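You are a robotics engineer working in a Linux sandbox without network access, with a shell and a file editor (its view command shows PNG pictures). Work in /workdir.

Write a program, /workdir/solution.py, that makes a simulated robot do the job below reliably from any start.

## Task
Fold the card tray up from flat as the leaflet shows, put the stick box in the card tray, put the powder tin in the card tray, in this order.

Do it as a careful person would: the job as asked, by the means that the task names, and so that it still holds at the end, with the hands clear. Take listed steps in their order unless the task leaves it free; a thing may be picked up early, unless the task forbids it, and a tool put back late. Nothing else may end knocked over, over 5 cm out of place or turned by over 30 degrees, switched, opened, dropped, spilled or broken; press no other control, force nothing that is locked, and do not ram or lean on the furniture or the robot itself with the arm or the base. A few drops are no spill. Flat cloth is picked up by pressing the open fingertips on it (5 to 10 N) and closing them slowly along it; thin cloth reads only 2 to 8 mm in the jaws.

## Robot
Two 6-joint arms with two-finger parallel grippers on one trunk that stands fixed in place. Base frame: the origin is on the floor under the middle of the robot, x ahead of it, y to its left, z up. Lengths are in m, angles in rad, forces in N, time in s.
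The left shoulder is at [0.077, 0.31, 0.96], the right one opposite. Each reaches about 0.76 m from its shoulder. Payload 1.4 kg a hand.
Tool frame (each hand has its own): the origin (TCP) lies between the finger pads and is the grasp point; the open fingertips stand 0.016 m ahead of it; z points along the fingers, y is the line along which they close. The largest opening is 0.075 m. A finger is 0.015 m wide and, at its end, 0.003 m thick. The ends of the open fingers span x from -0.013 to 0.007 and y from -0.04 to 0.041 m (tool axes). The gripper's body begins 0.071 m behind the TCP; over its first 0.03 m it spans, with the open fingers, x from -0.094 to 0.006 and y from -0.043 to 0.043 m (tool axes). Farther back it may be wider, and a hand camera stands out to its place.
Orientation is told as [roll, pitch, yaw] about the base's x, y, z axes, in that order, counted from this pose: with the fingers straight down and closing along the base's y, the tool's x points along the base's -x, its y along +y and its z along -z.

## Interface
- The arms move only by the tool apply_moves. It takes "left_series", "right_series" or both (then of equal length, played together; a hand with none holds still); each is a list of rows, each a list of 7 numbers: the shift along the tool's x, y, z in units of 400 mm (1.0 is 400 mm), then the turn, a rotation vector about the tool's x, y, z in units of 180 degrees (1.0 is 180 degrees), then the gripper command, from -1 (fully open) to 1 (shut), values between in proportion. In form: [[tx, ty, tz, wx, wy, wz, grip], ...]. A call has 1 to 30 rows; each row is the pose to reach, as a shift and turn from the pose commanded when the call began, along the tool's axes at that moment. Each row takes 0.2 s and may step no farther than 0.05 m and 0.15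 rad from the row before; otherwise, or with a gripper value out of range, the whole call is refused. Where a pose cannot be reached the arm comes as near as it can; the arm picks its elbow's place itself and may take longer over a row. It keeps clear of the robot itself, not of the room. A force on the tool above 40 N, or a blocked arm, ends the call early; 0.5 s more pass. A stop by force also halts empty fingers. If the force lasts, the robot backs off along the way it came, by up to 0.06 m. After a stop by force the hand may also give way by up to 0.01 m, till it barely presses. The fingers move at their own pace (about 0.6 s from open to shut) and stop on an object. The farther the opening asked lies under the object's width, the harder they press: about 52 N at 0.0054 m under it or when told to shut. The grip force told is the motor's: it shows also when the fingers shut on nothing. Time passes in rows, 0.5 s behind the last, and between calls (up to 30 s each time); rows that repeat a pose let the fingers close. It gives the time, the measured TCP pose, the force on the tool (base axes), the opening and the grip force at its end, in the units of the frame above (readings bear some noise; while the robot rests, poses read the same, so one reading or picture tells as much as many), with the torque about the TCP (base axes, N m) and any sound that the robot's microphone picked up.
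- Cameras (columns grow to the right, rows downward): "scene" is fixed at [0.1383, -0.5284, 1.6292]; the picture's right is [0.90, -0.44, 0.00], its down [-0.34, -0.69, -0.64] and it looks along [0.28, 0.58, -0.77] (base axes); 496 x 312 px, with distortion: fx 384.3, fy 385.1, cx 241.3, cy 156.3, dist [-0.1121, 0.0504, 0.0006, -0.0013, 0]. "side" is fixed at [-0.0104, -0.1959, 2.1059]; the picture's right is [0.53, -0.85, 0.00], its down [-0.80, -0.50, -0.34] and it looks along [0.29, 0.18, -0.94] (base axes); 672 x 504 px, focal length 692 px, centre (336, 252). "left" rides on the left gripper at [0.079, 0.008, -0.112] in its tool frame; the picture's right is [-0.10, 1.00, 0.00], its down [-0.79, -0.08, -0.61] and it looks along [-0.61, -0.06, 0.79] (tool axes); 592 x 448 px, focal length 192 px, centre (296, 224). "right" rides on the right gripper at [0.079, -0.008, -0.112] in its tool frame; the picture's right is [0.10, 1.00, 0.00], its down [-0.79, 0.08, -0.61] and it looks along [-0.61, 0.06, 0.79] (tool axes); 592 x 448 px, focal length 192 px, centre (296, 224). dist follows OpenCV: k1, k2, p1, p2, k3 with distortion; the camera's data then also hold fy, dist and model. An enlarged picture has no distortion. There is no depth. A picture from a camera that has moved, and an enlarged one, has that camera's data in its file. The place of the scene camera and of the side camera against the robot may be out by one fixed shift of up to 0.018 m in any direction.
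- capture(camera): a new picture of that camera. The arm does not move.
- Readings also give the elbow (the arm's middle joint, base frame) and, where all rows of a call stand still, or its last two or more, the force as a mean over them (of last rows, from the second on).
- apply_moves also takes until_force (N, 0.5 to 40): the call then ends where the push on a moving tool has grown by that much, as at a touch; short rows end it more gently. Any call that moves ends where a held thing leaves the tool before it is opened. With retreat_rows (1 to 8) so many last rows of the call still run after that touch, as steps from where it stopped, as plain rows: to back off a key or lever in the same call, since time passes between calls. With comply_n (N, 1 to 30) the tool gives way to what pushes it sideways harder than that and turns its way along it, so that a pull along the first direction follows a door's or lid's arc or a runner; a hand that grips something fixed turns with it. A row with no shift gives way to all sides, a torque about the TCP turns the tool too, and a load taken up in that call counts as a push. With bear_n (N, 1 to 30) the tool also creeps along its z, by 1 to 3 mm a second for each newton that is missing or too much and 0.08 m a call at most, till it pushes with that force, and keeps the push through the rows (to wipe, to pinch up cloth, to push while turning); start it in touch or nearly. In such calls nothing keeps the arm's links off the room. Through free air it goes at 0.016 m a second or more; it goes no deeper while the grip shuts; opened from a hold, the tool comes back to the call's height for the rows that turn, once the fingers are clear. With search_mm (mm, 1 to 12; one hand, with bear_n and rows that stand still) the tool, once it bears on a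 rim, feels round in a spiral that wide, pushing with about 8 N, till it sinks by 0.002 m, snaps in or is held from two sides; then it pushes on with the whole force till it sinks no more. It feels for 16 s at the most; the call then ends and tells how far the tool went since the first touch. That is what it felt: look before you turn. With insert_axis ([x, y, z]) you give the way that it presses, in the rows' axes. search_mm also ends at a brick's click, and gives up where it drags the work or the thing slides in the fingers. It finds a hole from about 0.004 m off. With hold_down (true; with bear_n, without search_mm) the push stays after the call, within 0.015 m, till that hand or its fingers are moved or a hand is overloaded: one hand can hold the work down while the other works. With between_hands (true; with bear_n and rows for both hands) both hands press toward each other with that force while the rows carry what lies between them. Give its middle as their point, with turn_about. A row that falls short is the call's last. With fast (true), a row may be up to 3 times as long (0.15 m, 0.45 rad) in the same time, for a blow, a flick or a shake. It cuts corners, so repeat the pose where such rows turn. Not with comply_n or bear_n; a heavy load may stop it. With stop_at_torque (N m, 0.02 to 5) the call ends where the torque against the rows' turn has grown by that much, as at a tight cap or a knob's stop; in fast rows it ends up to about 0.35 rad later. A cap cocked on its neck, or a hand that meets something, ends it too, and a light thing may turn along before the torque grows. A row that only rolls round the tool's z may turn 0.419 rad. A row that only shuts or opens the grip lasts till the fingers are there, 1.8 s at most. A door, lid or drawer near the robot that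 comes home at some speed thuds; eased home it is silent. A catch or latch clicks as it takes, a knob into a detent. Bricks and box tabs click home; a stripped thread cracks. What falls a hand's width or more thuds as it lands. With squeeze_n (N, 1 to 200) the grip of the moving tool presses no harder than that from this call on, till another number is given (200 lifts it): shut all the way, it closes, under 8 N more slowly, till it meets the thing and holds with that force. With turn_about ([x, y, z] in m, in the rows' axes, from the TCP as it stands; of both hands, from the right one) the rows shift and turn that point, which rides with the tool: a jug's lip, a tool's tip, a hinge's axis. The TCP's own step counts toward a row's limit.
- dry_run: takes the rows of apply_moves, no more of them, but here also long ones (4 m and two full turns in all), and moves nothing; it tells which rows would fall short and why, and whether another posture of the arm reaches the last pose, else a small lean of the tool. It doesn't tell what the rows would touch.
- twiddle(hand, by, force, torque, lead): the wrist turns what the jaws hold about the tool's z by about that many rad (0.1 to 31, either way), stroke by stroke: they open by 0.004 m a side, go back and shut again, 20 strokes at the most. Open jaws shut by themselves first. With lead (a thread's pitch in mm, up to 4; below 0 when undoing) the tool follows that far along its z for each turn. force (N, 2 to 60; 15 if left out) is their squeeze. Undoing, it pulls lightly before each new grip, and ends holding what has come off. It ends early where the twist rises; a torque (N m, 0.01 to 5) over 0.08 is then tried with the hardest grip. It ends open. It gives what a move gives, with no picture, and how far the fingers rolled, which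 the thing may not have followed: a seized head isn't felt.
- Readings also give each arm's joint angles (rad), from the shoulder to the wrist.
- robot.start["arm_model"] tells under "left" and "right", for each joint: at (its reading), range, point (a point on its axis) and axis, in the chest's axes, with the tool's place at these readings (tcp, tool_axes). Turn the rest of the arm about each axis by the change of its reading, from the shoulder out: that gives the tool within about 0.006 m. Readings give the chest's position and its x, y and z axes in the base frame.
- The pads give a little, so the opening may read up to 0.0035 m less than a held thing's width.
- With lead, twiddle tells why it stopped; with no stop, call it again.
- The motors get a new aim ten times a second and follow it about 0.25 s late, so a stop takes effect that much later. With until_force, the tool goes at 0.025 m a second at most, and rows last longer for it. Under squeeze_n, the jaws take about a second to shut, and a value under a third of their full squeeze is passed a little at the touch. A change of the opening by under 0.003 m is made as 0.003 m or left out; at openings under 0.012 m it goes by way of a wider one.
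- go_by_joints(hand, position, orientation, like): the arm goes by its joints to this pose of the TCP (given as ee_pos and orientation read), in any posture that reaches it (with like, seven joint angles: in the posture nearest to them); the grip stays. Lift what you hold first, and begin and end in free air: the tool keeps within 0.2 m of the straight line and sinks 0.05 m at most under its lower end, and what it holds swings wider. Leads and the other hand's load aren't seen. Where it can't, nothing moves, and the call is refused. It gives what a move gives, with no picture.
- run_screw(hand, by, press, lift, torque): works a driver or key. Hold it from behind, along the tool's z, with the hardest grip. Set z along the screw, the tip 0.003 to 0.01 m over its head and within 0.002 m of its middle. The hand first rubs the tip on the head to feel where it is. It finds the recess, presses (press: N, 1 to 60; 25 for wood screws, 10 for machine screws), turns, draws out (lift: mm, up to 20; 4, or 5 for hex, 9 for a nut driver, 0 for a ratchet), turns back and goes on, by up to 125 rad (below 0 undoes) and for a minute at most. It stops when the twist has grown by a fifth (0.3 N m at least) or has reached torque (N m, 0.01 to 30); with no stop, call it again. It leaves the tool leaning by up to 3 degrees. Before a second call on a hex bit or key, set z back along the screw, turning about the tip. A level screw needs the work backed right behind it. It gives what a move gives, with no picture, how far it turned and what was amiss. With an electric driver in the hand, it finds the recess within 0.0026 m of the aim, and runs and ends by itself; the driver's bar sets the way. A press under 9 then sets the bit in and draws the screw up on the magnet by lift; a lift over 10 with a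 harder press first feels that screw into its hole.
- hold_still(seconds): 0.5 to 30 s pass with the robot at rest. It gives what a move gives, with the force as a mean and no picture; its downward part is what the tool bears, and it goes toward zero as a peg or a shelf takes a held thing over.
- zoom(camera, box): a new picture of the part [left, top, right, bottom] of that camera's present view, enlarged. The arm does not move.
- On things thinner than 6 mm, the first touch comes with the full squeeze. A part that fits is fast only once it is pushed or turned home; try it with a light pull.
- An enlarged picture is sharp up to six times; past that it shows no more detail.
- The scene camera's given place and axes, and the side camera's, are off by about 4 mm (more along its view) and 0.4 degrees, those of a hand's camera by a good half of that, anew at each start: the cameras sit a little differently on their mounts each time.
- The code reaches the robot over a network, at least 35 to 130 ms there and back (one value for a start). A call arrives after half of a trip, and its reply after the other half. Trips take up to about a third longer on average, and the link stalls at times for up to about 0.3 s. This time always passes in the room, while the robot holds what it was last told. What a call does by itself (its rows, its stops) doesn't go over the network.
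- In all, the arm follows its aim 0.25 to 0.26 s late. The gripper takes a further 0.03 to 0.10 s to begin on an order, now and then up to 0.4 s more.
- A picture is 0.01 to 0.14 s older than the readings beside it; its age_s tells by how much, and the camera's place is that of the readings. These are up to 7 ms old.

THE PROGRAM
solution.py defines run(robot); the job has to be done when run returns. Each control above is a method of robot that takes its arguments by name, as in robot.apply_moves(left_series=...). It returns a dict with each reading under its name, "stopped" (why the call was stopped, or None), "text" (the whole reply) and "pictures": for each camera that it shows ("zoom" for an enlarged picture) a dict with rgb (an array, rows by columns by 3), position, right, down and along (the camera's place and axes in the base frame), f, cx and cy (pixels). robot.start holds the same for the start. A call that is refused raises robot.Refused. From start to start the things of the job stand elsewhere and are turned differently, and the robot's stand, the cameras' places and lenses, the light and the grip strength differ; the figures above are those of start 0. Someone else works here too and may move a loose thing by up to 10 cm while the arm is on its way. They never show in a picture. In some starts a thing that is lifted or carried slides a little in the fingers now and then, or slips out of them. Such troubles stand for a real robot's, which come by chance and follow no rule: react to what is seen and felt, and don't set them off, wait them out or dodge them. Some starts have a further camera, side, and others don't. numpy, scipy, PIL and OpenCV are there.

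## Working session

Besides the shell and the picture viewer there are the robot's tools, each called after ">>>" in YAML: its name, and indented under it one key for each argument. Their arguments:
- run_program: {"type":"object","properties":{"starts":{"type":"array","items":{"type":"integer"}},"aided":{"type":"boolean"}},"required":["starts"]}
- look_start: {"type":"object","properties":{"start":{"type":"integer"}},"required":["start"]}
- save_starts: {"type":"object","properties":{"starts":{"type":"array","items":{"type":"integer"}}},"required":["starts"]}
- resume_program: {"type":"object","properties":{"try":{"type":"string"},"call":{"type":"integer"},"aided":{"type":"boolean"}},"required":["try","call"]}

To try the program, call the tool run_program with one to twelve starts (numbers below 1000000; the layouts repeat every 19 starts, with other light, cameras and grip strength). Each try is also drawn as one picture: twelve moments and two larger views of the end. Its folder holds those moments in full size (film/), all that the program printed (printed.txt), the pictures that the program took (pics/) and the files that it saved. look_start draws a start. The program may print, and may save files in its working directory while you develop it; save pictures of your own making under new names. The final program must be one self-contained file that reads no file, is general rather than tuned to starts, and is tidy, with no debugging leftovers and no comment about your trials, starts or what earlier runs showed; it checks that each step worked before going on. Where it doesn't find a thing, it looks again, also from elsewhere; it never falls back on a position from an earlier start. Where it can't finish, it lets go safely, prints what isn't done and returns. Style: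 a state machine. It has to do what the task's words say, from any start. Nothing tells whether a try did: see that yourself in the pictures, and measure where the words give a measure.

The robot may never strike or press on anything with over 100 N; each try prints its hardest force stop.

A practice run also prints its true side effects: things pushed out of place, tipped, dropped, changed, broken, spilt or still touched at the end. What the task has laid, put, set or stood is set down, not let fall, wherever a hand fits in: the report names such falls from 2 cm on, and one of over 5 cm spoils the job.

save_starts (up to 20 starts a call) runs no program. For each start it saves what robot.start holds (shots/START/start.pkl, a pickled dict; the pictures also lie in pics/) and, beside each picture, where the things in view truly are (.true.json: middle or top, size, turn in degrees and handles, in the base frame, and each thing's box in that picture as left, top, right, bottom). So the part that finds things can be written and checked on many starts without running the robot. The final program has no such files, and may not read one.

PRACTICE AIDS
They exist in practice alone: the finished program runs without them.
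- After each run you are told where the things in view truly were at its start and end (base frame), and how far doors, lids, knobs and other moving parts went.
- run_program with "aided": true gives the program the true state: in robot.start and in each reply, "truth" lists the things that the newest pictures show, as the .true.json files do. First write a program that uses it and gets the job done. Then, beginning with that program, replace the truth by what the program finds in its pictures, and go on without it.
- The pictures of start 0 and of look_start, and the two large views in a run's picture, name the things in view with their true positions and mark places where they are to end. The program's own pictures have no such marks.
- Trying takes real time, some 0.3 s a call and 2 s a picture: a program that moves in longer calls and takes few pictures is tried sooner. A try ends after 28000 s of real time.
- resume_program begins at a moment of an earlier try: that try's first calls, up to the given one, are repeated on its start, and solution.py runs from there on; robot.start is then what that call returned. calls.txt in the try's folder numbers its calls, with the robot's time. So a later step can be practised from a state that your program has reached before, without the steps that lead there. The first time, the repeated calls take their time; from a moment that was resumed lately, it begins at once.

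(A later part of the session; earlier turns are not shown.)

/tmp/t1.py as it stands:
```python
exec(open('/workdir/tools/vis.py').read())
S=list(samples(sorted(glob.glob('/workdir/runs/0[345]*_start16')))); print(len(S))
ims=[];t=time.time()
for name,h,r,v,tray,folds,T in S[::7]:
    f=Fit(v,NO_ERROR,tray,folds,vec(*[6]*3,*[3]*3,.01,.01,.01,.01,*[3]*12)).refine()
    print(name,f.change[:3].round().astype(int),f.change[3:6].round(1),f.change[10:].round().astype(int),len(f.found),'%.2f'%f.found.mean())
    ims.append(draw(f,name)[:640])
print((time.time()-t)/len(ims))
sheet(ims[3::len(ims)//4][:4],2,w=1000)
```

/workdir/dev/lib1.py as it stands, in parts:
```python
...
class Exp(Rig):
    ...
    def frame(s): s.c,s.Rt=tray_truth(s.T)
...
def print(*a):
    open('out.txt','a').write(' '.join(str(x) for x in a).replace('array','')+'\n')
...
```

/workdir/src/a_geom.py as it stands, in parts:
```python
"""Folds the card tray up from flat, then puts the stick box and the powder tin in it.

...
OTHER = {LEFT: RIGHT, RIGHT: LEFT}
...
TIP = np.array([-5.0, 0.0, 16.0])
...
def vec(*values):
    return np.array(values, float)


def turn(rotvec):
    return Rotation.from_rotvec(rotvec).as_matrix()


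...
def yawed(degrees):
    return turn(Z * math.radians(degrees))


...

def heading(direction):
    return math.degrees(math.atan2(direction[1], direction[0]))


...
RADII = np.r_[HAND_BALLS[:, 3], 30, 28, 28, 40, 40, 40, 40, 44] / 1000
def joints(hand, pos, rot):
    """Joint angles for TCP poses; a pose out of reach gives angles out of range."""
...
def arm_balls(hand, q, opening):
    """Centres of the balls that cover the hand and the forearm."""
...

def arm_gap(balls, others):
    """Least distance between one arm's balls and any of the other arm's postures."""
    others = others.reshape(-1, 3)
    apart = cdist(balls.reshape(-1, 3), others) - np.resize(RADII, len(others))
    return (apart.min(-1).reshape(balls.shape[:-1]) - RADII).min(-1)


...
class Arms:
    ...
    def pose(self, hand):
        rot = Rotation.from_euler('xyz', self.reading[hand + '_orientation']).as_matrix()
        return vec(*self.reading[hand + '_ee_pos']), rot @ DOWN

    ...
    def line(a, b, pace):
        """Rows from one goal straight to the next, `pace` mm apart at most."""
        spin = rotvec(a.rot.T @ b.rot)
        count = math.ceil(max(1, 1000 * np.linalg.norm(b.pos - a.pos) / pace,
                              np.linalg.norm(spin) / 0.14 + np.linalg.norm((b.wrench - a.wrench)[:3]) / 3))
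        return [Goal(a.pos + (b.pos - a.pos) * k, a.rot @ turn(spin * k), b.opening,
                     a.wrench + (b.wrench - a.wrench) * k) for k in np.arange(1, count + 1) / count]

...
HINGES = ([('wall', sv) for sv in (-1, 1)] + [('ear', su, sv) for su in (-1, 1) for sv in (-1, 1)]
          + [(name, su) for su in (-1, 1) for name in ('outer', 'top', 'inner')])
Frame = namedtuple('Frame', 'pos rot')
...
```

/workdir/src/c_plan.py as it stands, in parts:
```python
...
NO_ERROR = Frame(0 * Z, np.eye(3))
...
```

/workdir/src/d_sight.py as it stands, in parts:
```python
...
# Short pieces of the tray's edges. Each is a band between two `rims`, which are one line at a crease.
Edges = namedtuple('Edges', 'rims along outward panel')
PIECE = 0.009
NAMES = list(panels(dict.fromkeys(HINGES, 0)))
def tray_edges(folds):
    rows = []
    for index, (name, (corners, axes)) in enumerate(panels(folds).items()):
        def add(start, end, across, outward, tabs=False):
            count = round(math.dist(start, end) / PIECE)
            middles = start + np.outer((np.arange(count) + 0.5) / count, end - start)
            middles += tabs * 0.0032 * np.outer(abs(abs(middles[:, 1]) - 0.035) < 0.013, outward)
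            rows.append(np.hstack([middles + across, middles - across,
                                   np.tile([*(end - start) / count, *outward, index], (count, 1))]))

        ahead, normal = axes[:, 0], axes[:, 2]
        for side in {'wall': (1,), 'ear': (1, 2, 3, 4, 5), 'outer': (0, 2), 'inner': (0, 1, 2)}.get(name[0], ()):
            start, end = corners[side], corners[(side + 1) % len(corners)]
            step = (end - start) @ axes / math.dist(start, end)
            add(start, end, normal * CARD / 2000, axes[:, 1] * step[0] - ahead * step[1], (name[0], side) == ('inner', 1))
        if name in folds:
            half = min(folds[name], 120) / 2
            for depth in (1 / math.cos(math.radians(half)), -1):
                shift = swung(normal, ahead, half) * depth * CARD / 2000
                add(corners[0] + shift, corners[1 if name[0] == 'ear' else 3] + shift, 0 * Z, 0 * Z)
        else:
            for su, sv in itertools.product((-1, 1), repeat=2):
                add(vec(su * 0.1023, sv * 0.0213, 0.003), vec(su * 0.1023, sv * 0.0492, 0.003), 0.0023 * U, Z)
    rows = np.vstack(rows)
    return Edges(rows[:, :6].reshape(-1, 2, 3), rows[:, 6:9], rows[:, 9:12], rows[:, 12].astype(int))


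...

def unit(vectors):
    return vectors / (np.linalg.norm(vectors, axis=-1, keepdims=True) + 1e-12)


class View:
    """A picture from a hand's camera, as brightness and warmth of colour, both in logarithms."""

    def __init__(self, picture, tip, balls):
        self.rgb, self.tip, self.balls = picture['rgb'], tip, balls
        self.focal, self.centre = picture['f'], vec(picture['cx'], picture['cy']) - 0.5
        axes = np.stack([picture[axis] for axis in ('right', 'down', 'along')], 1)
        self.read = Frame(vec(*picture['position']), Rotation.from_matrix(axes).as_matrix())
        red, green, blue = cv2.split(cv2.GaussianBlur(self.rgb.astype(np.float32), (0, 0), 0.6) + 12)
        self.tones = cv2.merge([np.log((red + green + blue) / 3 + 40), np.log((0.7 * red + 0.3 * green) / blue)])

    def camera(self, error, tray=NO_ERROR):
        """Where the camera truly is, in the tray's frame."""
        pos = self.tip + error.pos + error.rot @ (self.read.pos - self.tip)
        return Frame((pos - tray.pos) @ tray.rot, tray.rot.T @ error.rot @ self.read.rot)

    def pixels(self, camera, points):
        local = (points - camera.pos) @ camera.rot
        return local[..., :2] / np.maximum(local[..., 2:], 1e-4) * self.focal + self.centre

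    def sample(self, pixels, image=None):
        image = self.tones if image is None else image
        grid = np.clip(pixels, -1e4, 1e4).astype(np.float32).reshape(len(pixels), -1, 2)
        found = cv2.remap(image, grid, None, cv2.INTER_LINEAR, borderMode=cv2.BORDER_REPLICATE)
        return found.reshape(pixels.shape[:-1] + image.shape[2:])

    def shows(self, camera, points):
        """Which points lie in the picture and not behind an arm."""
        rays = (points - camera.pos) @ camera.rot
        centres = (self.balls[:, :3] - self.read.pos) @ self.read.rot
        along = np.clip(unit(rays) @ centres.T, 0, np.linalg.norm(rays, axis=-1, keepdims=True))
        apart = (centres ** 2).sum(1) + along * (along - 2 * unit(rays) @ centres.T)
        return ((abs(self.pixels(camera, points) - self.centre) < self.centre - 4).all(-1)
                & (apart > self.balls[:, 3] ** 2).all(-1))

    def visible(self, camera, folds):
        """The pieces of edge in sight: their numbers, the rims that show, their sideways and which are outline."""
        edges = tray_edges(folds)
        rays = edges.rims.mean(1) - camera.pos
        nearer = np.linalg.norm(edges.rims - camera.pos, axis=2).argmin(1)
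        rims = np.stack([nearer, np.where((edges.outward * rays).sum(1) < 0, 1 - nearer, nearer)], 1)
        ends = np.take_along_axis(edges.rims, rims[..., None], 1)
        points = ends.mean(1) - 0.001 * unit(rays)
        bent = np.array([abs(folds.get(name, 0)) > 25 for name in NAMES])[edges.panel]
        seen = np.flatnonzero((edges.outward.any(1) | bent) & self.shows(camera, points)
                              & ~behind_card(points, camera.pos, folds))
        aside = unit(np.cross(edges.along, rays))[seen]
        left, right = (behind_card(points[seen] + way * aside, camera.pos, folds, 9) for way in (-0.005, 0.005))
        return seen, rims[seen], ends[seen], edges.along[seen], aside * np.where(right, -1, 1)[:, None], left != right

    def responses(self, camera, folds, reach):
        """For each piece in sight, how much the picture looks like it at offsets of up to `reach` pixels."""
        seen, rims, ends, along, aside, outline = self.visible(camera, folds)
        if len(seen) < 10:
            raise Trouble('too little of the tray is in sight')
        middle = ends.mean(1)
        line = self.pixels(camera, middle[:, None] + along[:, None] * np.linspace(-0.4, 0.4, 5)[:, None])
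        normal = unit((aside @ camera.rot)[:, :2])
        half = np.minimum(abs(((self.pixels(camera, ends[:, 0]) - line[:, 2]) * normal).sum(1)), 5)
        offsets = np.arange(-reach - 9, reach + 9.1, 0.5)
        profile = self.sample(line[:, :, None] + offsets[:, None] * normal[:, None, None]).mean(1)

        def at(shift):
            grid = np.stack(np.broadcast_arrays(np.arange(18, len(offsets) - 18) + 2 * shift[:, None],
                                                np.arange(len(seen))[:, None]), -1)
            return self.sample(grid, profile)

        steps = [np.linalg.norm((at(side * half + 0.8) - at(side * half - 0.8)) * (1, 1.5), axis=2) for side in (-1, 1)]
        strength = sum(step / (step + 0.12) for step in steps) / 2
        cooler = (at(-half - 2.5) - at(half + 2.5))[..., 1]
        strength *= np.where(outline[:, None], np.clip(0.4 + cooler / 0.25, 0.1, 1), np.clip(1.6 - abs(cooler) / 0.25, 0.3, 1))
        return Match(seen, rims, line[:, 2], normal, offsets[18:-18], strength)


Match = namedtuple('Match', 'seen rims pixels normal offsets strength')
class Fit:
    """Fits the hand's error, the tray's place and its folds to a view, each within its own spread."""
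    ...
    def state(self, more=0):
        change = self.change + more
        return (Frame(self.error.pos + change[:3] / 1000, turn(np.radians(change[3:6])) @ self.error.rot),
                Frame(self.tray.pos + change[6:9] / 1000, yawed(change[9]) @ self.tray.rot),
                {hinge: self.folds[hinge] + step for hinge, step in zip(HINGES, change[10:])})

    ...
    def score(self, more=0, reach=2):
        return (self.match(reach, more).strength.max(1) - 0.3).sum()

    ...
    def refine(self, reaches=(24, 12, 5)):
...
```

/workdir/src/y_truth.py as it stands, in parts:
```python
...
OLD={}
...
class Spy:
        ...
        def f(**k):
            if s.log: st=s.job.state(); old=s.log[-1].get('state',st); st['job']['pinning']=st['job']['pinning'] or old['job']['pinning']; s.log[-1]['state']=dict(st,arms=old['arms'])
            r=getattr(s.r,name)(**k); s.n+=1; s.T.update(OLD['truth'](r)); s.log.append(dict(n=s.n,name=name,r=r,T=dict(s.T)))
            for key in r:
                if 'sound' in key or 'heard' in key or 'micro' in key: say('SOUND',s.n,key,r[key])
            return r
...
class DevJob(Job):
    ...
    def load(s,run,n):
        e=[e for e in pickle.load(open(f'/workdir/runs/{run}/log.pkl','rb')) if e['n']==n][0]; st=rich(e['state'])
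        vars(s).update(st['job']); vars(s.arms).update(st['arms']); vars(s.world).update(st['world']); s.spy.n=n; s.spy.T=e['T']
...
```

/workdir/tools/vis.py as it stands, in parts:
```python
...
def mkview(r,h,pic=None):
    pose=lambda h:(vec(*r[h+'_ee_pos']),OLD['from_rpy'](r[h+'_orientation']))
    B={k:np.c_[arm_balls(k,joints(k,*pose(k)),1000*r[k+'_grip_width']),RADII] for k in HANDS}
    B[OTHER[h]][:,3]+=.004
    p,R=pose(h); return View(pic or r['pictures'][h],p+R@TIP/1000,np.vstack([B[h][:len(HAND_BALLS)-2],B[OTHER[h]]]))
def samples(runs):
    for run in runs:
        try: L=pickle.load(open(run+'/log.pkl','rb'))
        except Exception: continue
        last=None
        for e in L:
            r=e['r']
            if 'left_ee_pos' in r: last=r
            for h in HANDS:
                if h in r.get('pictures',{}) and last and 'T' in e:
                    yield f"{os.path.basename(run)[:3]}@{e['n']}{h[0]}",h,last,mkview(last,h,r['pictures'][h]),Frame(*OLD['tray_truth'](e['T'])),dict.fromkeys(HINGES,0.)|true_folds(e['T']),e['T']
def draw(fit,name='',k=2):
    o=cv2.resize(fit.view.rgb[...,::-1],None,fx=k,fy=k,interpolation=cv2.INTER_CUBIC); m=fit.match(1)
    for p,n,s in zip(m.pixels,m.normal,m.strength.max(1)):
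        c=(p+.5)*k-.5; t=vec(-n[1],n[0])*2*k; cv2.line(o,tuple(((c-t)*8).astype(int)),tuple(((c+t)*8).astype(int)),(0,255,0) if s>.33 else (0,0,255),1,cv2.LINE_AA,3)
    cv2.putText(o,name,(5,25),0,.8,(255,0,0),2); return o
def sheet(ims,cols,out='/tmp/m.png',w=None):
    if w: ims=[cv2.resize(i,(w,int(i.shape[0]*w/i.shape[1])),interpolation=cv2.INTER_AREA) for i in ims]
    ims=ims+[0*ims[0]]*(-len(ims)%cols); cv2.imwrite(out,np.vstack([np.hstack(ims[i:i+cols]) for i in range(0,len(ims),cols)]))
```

View /tmp/m.png

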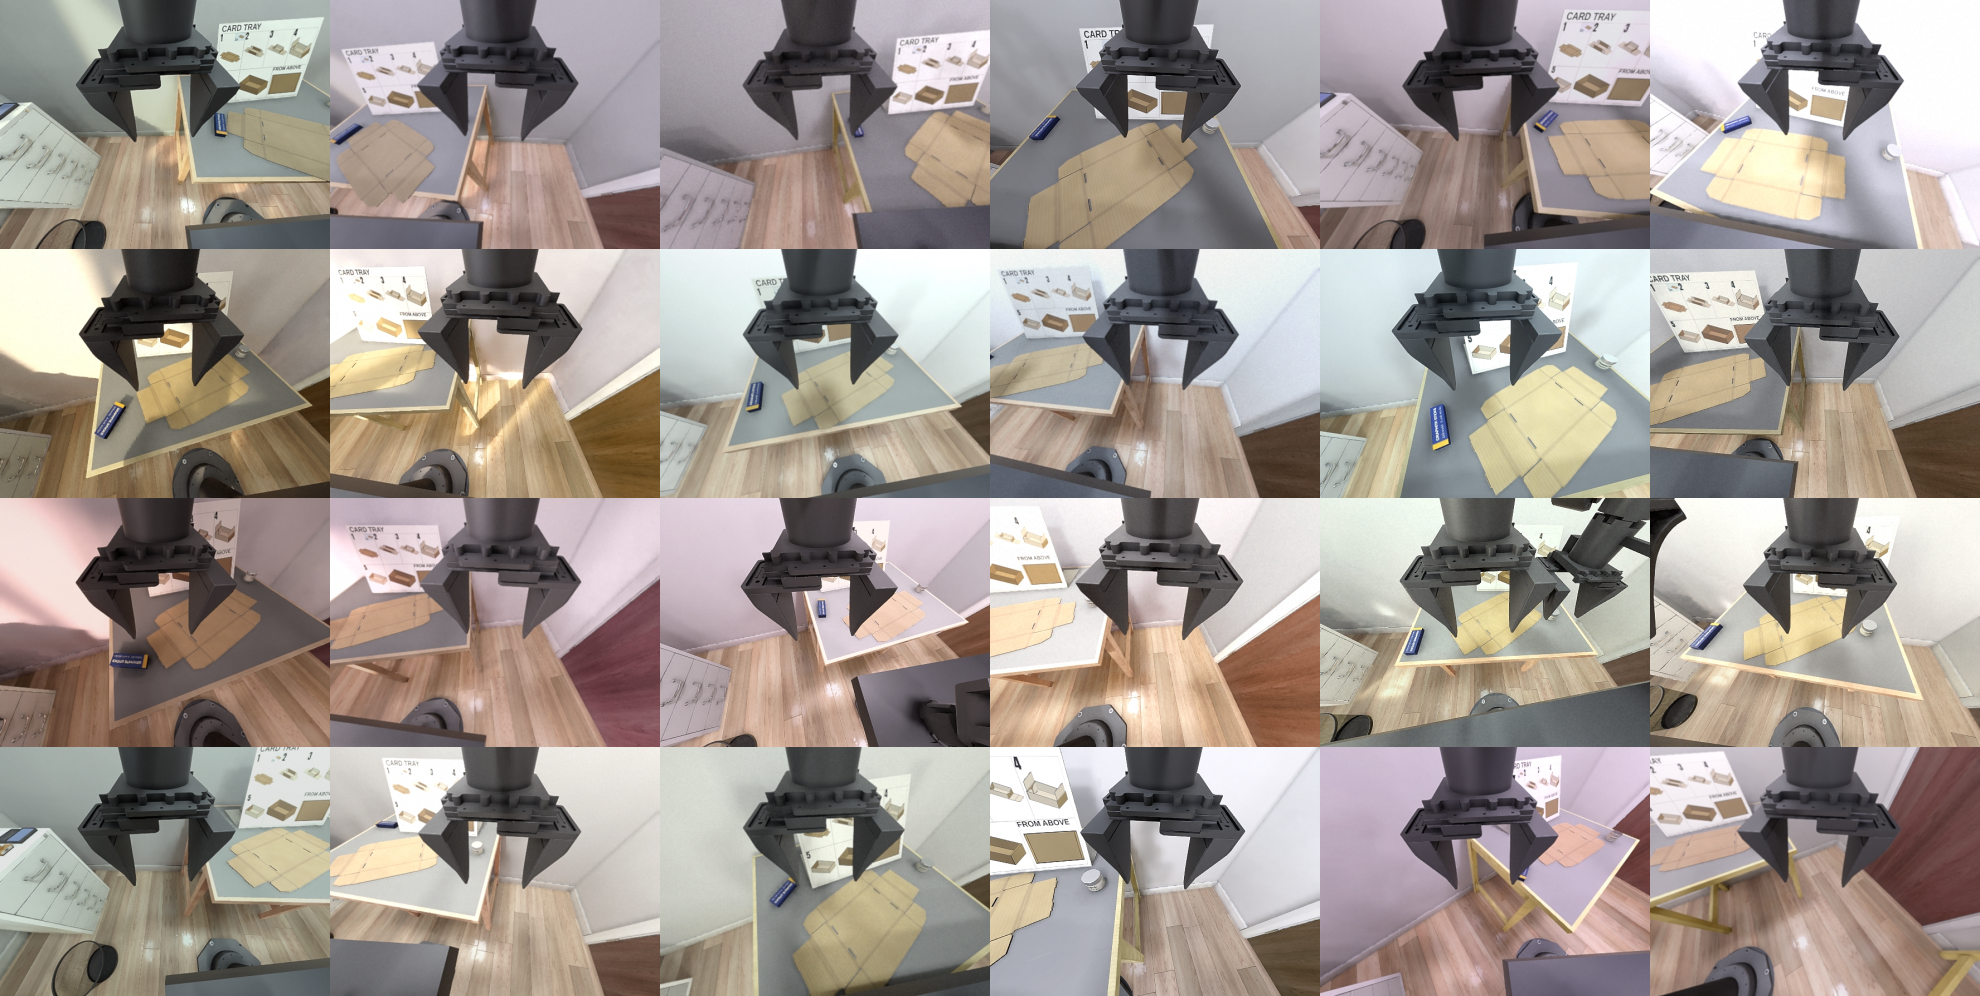

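```bash
cd /workdir && cat > /tmp/t3.py <<'E'
exec(open('/workdir/tools/vis.py').read())
ims=[]
for s in range(10):
    r=pickle.load(open(f'shots/{s}/start.pkl','rb'))
    for h in HANDS:
        v=mkview(r,h); p,R=vec(*r[h+'_ee_pos']),OLD['from_rpy'](r[h+'_orientation']); row=[]
        for sd in (1,-1):
            x=v.pixels(v.read,p+R@(TIP+sd*V*39)/1000); c=x.round().astype(int)
            o=cv2.resize(v.rgb[c[1]-12:c[1]+13,c[0]-12:c[0]+13,::-1],None,fx=7,fy=7,interpolation=cv2.INTER_CUBIC)
            cv2.circle(o,tuple(((x-c+12.5)*7).astype(int)),2,(0,0,255),-1); row.append(o)
        ims.append(np.hstack(row[::-1]))
sheet(ims,4)
E
python3 /tmp/t3.py
```

```text
(no output)
```

View /tmp/m.png

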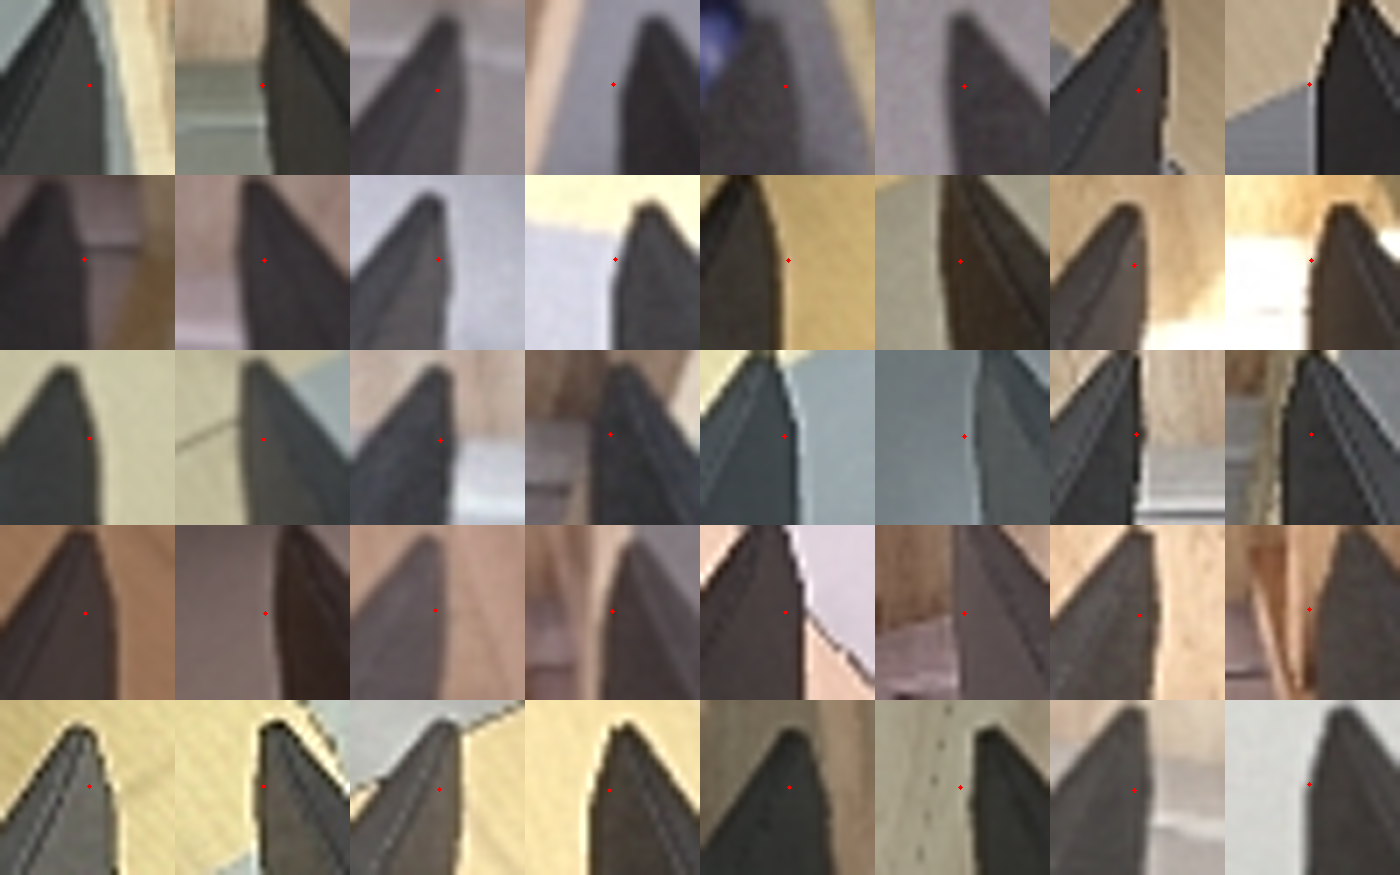

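```bash
cd /workdir && python3 - <<'E'
s=open('src/d_sight.py').read()
a=s.index("class View:"); b=s.index("    def visible(self")
s=s[:a]+'''class View:
    """A picture from a hand's camera, as logarithms of brightness and warmth; NaN where an arm is."""

    def __init__(self, picture, tip, covers):
        self.rgb, self.tip = picture['rgb'], tip
        self.focal, self.centre = picture['f'], vec(picture['cx'], picture['cy']) - 0.5
        axes = np.stack([picture[axis] for axis in ('right', 'down', 'along')], 1)
        self.read = Frame(vec(*picture['position']), Rotation.from_matrix(axes).as_matrix())
        red, green, blue = cv2.split(cv2.GaussianBlur(self.rgb.astype(np.float32), (0, 0), 0.6) + 12)
        self.tones = cv2.merge([np.log((red + green + blue) / 3 + 40), np.log((0.7 * red + 0.3 * green) / blue)])
        mask = np.zeros(red.shape, np.uint8)
        for points in covers:
            points = points[(points - self.read.pos) @ self.read.rot[:, 2] > 0.02]
            if len(points) > 2:
                cv2.fillConvexPoly(mask, cv2.convexHull(self.pixels(self.read, points).astype(np.int32)), 1)
        self.tones[mask > 0] = np.nan

    def camera(self, error, tray=NO_ERROR):
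        """Where the camera truly is, in the tray's frame."""
        pos = self.tip + error.pos + error.rot @ (self.read.pos - self.tip)
        return Frame((pos - tray.pos) @ tray.rot, tray.rot.T @ error.rot @ self.read.rot)

    def pixels(self, camera, points):
        local = (points - camera.pos) @ camera.rot
        return local[..., :2] / np.maximum(local[..., 2:], 1e-4) * self.focal + self.centre

    def at(self, camera, points):
        return sample(self.tones, self.pixels(camera, points))

'''+s[b:]
s=s.replace('''class View:''','''def sample(image, pixels):
    grid = np.clip(pixels, -1e4, 1e4).astype(np.float32).reshape(len(pixels), -1, 2)
    found = cv2.remap(image, grid, None, cv2.INTER_LINEAR, borderValue=(np.nan,) * 4)
    return found.reshape(pixels.shape[:-1] + image.shape[2:])


class View:''',1)
s=s.replace("self.shows(camera, points)","np.isfinite(self.at(camera, points)[:, 0])")
s=s.replace("self.sample(line[:, :, None] + offsets[:, None] * normal[:, None, None])","sample(self.tones, line[:, :, None] + offsets[:, None] * normal[:, None, None])")
s=s.replace("self.sample(grid, profile)","sample(profile, grid)")
s=s.replace("offsets[18:-18], strength)","offsets[18:-18], np.nan_to_num(strength))")
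open('src/d_sight.py','w').write(s)
s=open('src/a_geom.py').read()
s=s.replace('''def arm_gap(''','''def arm_covers(hand, q, opening, margin):
    """Clouds of points round the convex parts of an arm: each finger, the gripper, then the rest."""
    spokes = unit(np.array(list(itertools.product((-1, 0, 1), repeat=3))))
    clouds = arm_balls(hand, q, opening)[:, None] + (RADII + margin)[:, None, None] * spokes
    parts = np.s_[0:14:2, 1:14:2, 14:26, 26:28, 28:30, 30:33, 33:]
    return [clouds[part].reshape(-1, 3) for part in parts]


def arm_gap(''')
s=s.replace('''def heading(''','''def unit(vectors):
    return vectors / (np.linalg.norm(vectors, axis=-1, keepdims=True) + 1e-12)


def heading(''')
open('src/a_geom.py','w').write(s)
s=open('src/d_sight.py').read()
s=s.replace('''def unit(vectors):
    return vectors / (np.linalg.norm(vectors, axis=-1, keepdims=True) + 1e-12)


''','')
open('src/d_sight.py','w').write(s)
s=open('tools/vis.py').read()
a=s.index("    B={k:np.c_"); b=s.index("def samples")
s=s[:a]+'''    C=lambda k,m:arm_covers(k,joints(k,*pose(k)),1000*r[k+'_grip_width'],m)
    p,R=pose(h); return View(pic or r['pictures'][h],p+R@TIP/1000,C(h,.005)[:4]+C(OTHER[h],.008))
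'''+s[b:]
s=s.replace("o=cv2.resize(fit.view.rgb[...,::-1],None","im=fit.view.rgb[...,::-1].copy(); im[np.isnan(fit.view.tones[...,0]),0]=160; o=cv2.resize(im,None")
open('tools/vis.py','w').write(s)
E
python3 /tmp/t1.py | tail -8
```

```text
049@220r [-3  0  1] [ 2.5  0.3 -1.7] [ 2 -1  0  0  2 -2  0  0  0  0  1  0] 177 0.72
050@242r [-3 -2  4] [ 2.6  0.5 -0.9] [ 1 -1  0  0 -2  0  0  0  0  1 -1 -1] 137 0.88
053@261l [ 9 -3  1] [-1.2 -0.5  0.6] [ 5  4  0  0  0  0  0  0  0  0 -2 -2] 114 0.81
055@196r [ 0 -2  4] [ 1.9  1.5 -1.6] [ 4 -1 -2  0  1  0  0  0  0 -1  0  0] 206 0.79
055@238l [ 2 -4  2] [-1.  -1.1  0.1] [ 0 -1 -1  0 -1  0  0  0  0  0  0  0] 135 0.91
056@230r [-3  7  6] [ 1.1 -0.5 -1.1] [-1  1 -1  0 -2 -1  0  0  0  3  1  1] 194 0.77
058@254r [-2 -2  2] [ 2.4  0.1 -0.8] [ 0 -1  0 -1  0  0  0  0  0 -1  2  1] 241 0.91
0.13804211439909758
```

View /tmp/m.png

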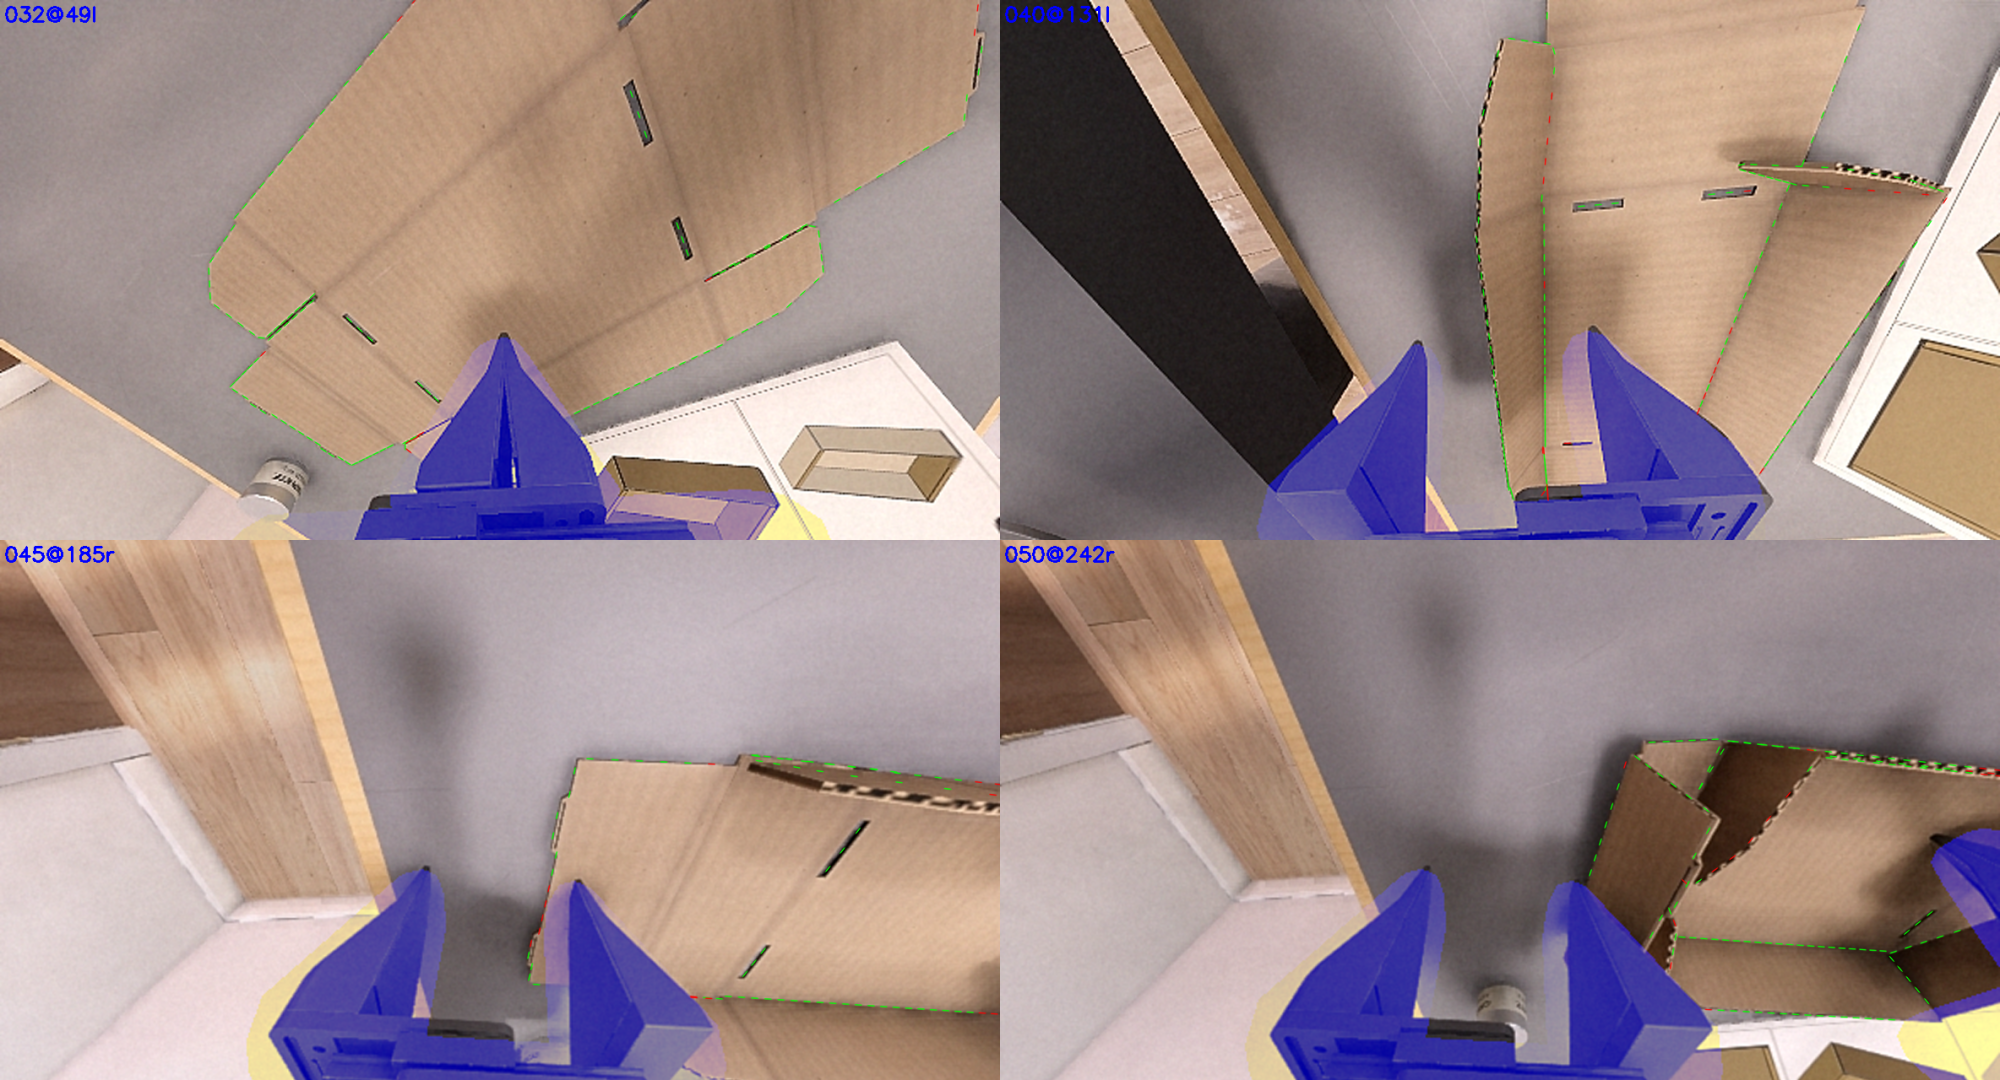

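```bash
cd /workdir && python3 - <<'E'
s=open('src/d_sight.py').read()
s=s.replace('''        profile = sample(self.tones, line[:, :, None] + offsets[:, None] * normal[:, None, None]).mean(1)
''','''        patch = sample(self.tones, line[:, :, None] + offsets[:, None] * normal[:, None, None])
        profile, flutes = patch.mean(1), patch[:, :, 18:-18, 0].std(1)
''')
s=s.replace('''        return Match(seen,''','''        strength = np.maximum(strength, ((half > 1.5) & fluted)[:, None] * flutes ** 2 / (flutes ** 2 + 0.02))
        return Match(seen,''')
s=s.replace("seen, rims, ends, along, aside, outline = self.visible(camera, folds)","seen, rims, ends, along, aside, outline, fluted = self.visible(camera, folds)")
s=s.replace("aside * np.where(right, -1, 1)[:, None], left != right","aside * np.where(right, -1, 1)[:, None], left != right, edges.fluted[seen]")
s=s.replace("'rims along outward panel'","'rims along outward panel fluted'")
s=s.replace("def add(start, end, across, outward, tabs=False):","def add(start, end, across, outward, tabs=False, fluted=False):")
s=s.replace("*outward, index], (count, 1))","*outward, index, fluted], (count, 1))")
s=s.replace("(name[0], side) == ('inner', 1))","(name[0], side) == ('inner', 1), side < 3 and (name[0], side) != ('inner', 1))")
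s=s.replace("rows[:, 12].astype(int))","rows[:, 12].astype(int), rows[:, 13] > 0)")
s+='''    def scan(self, hinges, trials):
        """Tries other angles for these hinges, and keeps the best if it is clearly better."""
        columns = [10 + HINGES.index(hinge) for hinge in hinges]
        steps = np.zeros((len(trials), len(self.change)))
        steps[:, columns] = np.reshape(trials, (len(trials), -1)) - [self.state()[2][hinge] for hinge in hinges]
        scores = vec(*(self.score(step, 4) for step in steps))
        best, bar = self, self.score() + 1
        for step in steps[np.argsort(-scores)[:3]][np.sort(-scores)[:3] < -self.score(0, 4)]:
            rival = Fit(self.view, self.error, self.tray, self.folds | {hinge: self.state(step)[2][hinge] for hinge in hinges}, self.spread)
            rival.change = self.change.copy()
            rival.change[columns] = 0
            if rival.refine((10, 5)).score() > bar:
                best, bar = rival, rival.score()
        return best

    def lost(self, *names):
        """Whether these panels are in sight but not where they are thought to be."""
        found = self.found[np.isin(self.panel, [NAMES.index(name) for name in names])]
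        return len(found) > 5 and found.mean() < 0.55


def likely_places(view, error, tray, folds, span, turns):
    """Places within `span` of the tray's, best first, where its outline parts warm card from cool table."""
    seen, _, ends, _, aside, outline, _ = view.visible(view.camera(error, tray), folds, False)
    pairs = (ends.mean(1)[:, None] + aside[:, None] * vec([0.007], [-0.007]))[outline][::2]
    steps = np.arange(-span, span, 0.008)
    shifts = np.stack(np.meshgrid(steps, steps, [0]), -1).reshape(-1, 3)
    places = []
    for yaw in turns:
        rot = yawed(yaw) @ tray.rot
        warmth = view.at(view.camera(error), tray.pos + shifts[:, None, None] + pairs @ rot.T)[..., 1]
        scores = np.nansum(np.clip(warmth[..., 1] - warmth[..., 0], -0.2, 0.2), 1)
        places.append((scores.max(), Frame(tray.pos + shifts[scores.argmax()], rot)))
    return [place for _, place in sorted(places, key=lambda entry: -entry[0])]


def sight_tray(view, error, tray, folds, doubted=(), adrift=False):
    """The best fit to a view. It searches widely for what is doubted or isn't found where it was."""
    spread = vec(3, 3, 3, 2, 2, 2, 6, 6, 0.5, 2, *(8 if folds[hinge] else 1 for hinge in HINGES))
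    fit = Fit(view, error, tray, folds, spread).refine()
    if adrift or fit.found.mean() < 0.75:
        places = likely_places(view, error, tray, folds, 0.13, range(-16, 17, 4))[:3]
        fit = max([fit] + [Fit(view, error, place, folds, spread).refine() for place in places], key=Fit.score)
    for hinge in HINGES[:6]:
        if hinge in doubted or fit.lost(hinge):
            fit = fit.scan([hinge], range(-15, 112, 3))
        elif folds[hinge] > 50:
            fit = fit.scan([hinge], folds[hinge] + np.arange(-15, 16, 3))
    for su in (-1, 1):
        flap = [(name, su) for name in ('outer', 'top', 'inner')]
        if flap[0] in doubted or fit.lost(*flap):
            fit = fit.scan(flap, [(outer, bend / 2, bend / 2) for outer in range(0, 91, 5) for bend in range(0, 181, 10)])
    return fit


'''
s=s.replace("        return self\n\n\n    def scan","        return self\n\n    def scan")
s=s.replace("def visible(self, camera, folds):","def visible(self, camera, folds, framed=True):")
s=s.replace("& np.isfinite(self.at(camera, points)[:, 0])","& (np.isfinite(self.at(camera, points)[:, 0]) | (not framed))")
open('src/d_sight.py','w').write(s)
E
cat > tools/pert.py <<'E'
exec(open('/workdir/tools/vis.py').read())
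from multiprocessing import Pool
cv2.setNumThreads(1)
S=list(samples(sorted(glob.glob('/workdir/runs/0[345]*_start16'))))[::int(sys.argv[1])]
E0={'left':Frame(vec(0,-3,1)/1e3,turn(np.radians([-.6,-1.3,0]))),'right':Frame(vec(-2,-3,4)/1e3,turn(np.radians([2.2,.2,-.7])))}
def rel(v,e,t): return (v.tip+e.pos-t.pos)@t.rot*1000
def one(i):
    name,h,r,v,tray,folds,T=S[i]; g=np.random.default_rng(i)
    if T['card tray']['tilt']>1: return
    t0=Frame(tray.pos+g.normal(size=3)*vec(.012,.012,.002),yawed(g.normal()*3)@tray.rot)
    f0={k:(a+g.normal()*5 if abs(a)>3 else 0) for k,a in folds.items()}
    t=time.time()
    try: f=sight_tray(v,NO_ERROR,t0,f0)
    except Trouble as e: return name+' '+str(e),None,0
    e,tr,fo=f.state(); d=rel(v,e,tr)-rel(v,E0[h],tray); df={k:round(fo[k]-folds[k]) for k in folds if k[0] not in('top','inner') and abs(fo[k]-folds[k])>6 and (f.panel==NAMES.index(k)).sum()>8}
    bad=abs(d).max()>7 or df
    return (f'{name} {d.round()} {df} {f.found.mean():.2f} {len(f.found)}' if bad else None),(draw(f,name)[:700] if bad else None),time.time()-t
R=[x for x in Pool(2).map(one,range(len(S))) if x]
print(len(R),'time',np.mean([x[2] for x in R]),max(x[2] for x in R))
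for x in R:
    if x[0]: print(x[0])
ims=[x[1] for x in R if x[1] is not None]
if ims: sheet(ims[:9],3,w=660)
E
OMP_NUM_THREADS=1 python3 tools/pert.py 2
```

```text
93 time 1.1873937165865334 5.554854393005371
031@7l [-15.  -1.   2.] {} 0.83 143
037@62l [-0. -5.  1.] {('wall', 1): -11} 0.93 156
037@108l [8. 6. 0.] {('wall', -1): 6} 0.62 120
040@163r [ 3.  4. -4.] {('wall', 1): 12, ('ear', 1, -1): -6} 0.84 77
042@212l [-1. -1.  2.] {('ear', 1, 1): 6} 0.84 172
042@217r [-7. -3. -5.] {('wall', 1): 6, ('ear', -1, 1): 9} 0.81 140
044@77r [ -1. -29. -12.] {('wall', 1): 29} 0.72 199
045@161l [ -3.  10. -11.] {('wall', -1): 9, ('ear', -1, -1): 16} 0.85 148
046@188l [ 0.  8. -3.] {} 0.95 182
047@120l [-1. -1. -0.] {('wall', -1): -10, ('ear', -1, -1): 10} 0.93 173
047@134r [ 1.  2. -2.] {('ear', -1, 1): 6} 0.92 202
047@173l [-10. -12.  -9.] {('wall', 1): 11} 0.89 169
047@197r [-0.  3.  0.] {('ear', -1, -1): 18} 0.80 174
049@220r [-15.  -2.  -2.] {('ear', 1, -1): 14} 0.79 197
051@222r [-13.  -3.  -7.] {} 0.82 165
052@242r [-7. -3. -4.] {} 0.79 123
053@261l [65.  9. -7.] {('ear', 1, -1): -10} 0.78 94
053@267r [ 2.  1. -5.] {('ear', 1, -1): 20} 0.81 83
054@280l [42.  9.  2.] {('ear', -1, -1): -8} 0.77 144
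055@245r [-2.  2. -1.] {('ear', -1, -1): 10} 0.88 213
056@198r [ 2.  1. -2.] {('ear', 1, -1): -78, ('ear', 1, 1): -11} 0.92 244
057@223r [-8. -1. -3.] {('ear', -1, -1): 12} 0.88 213
```

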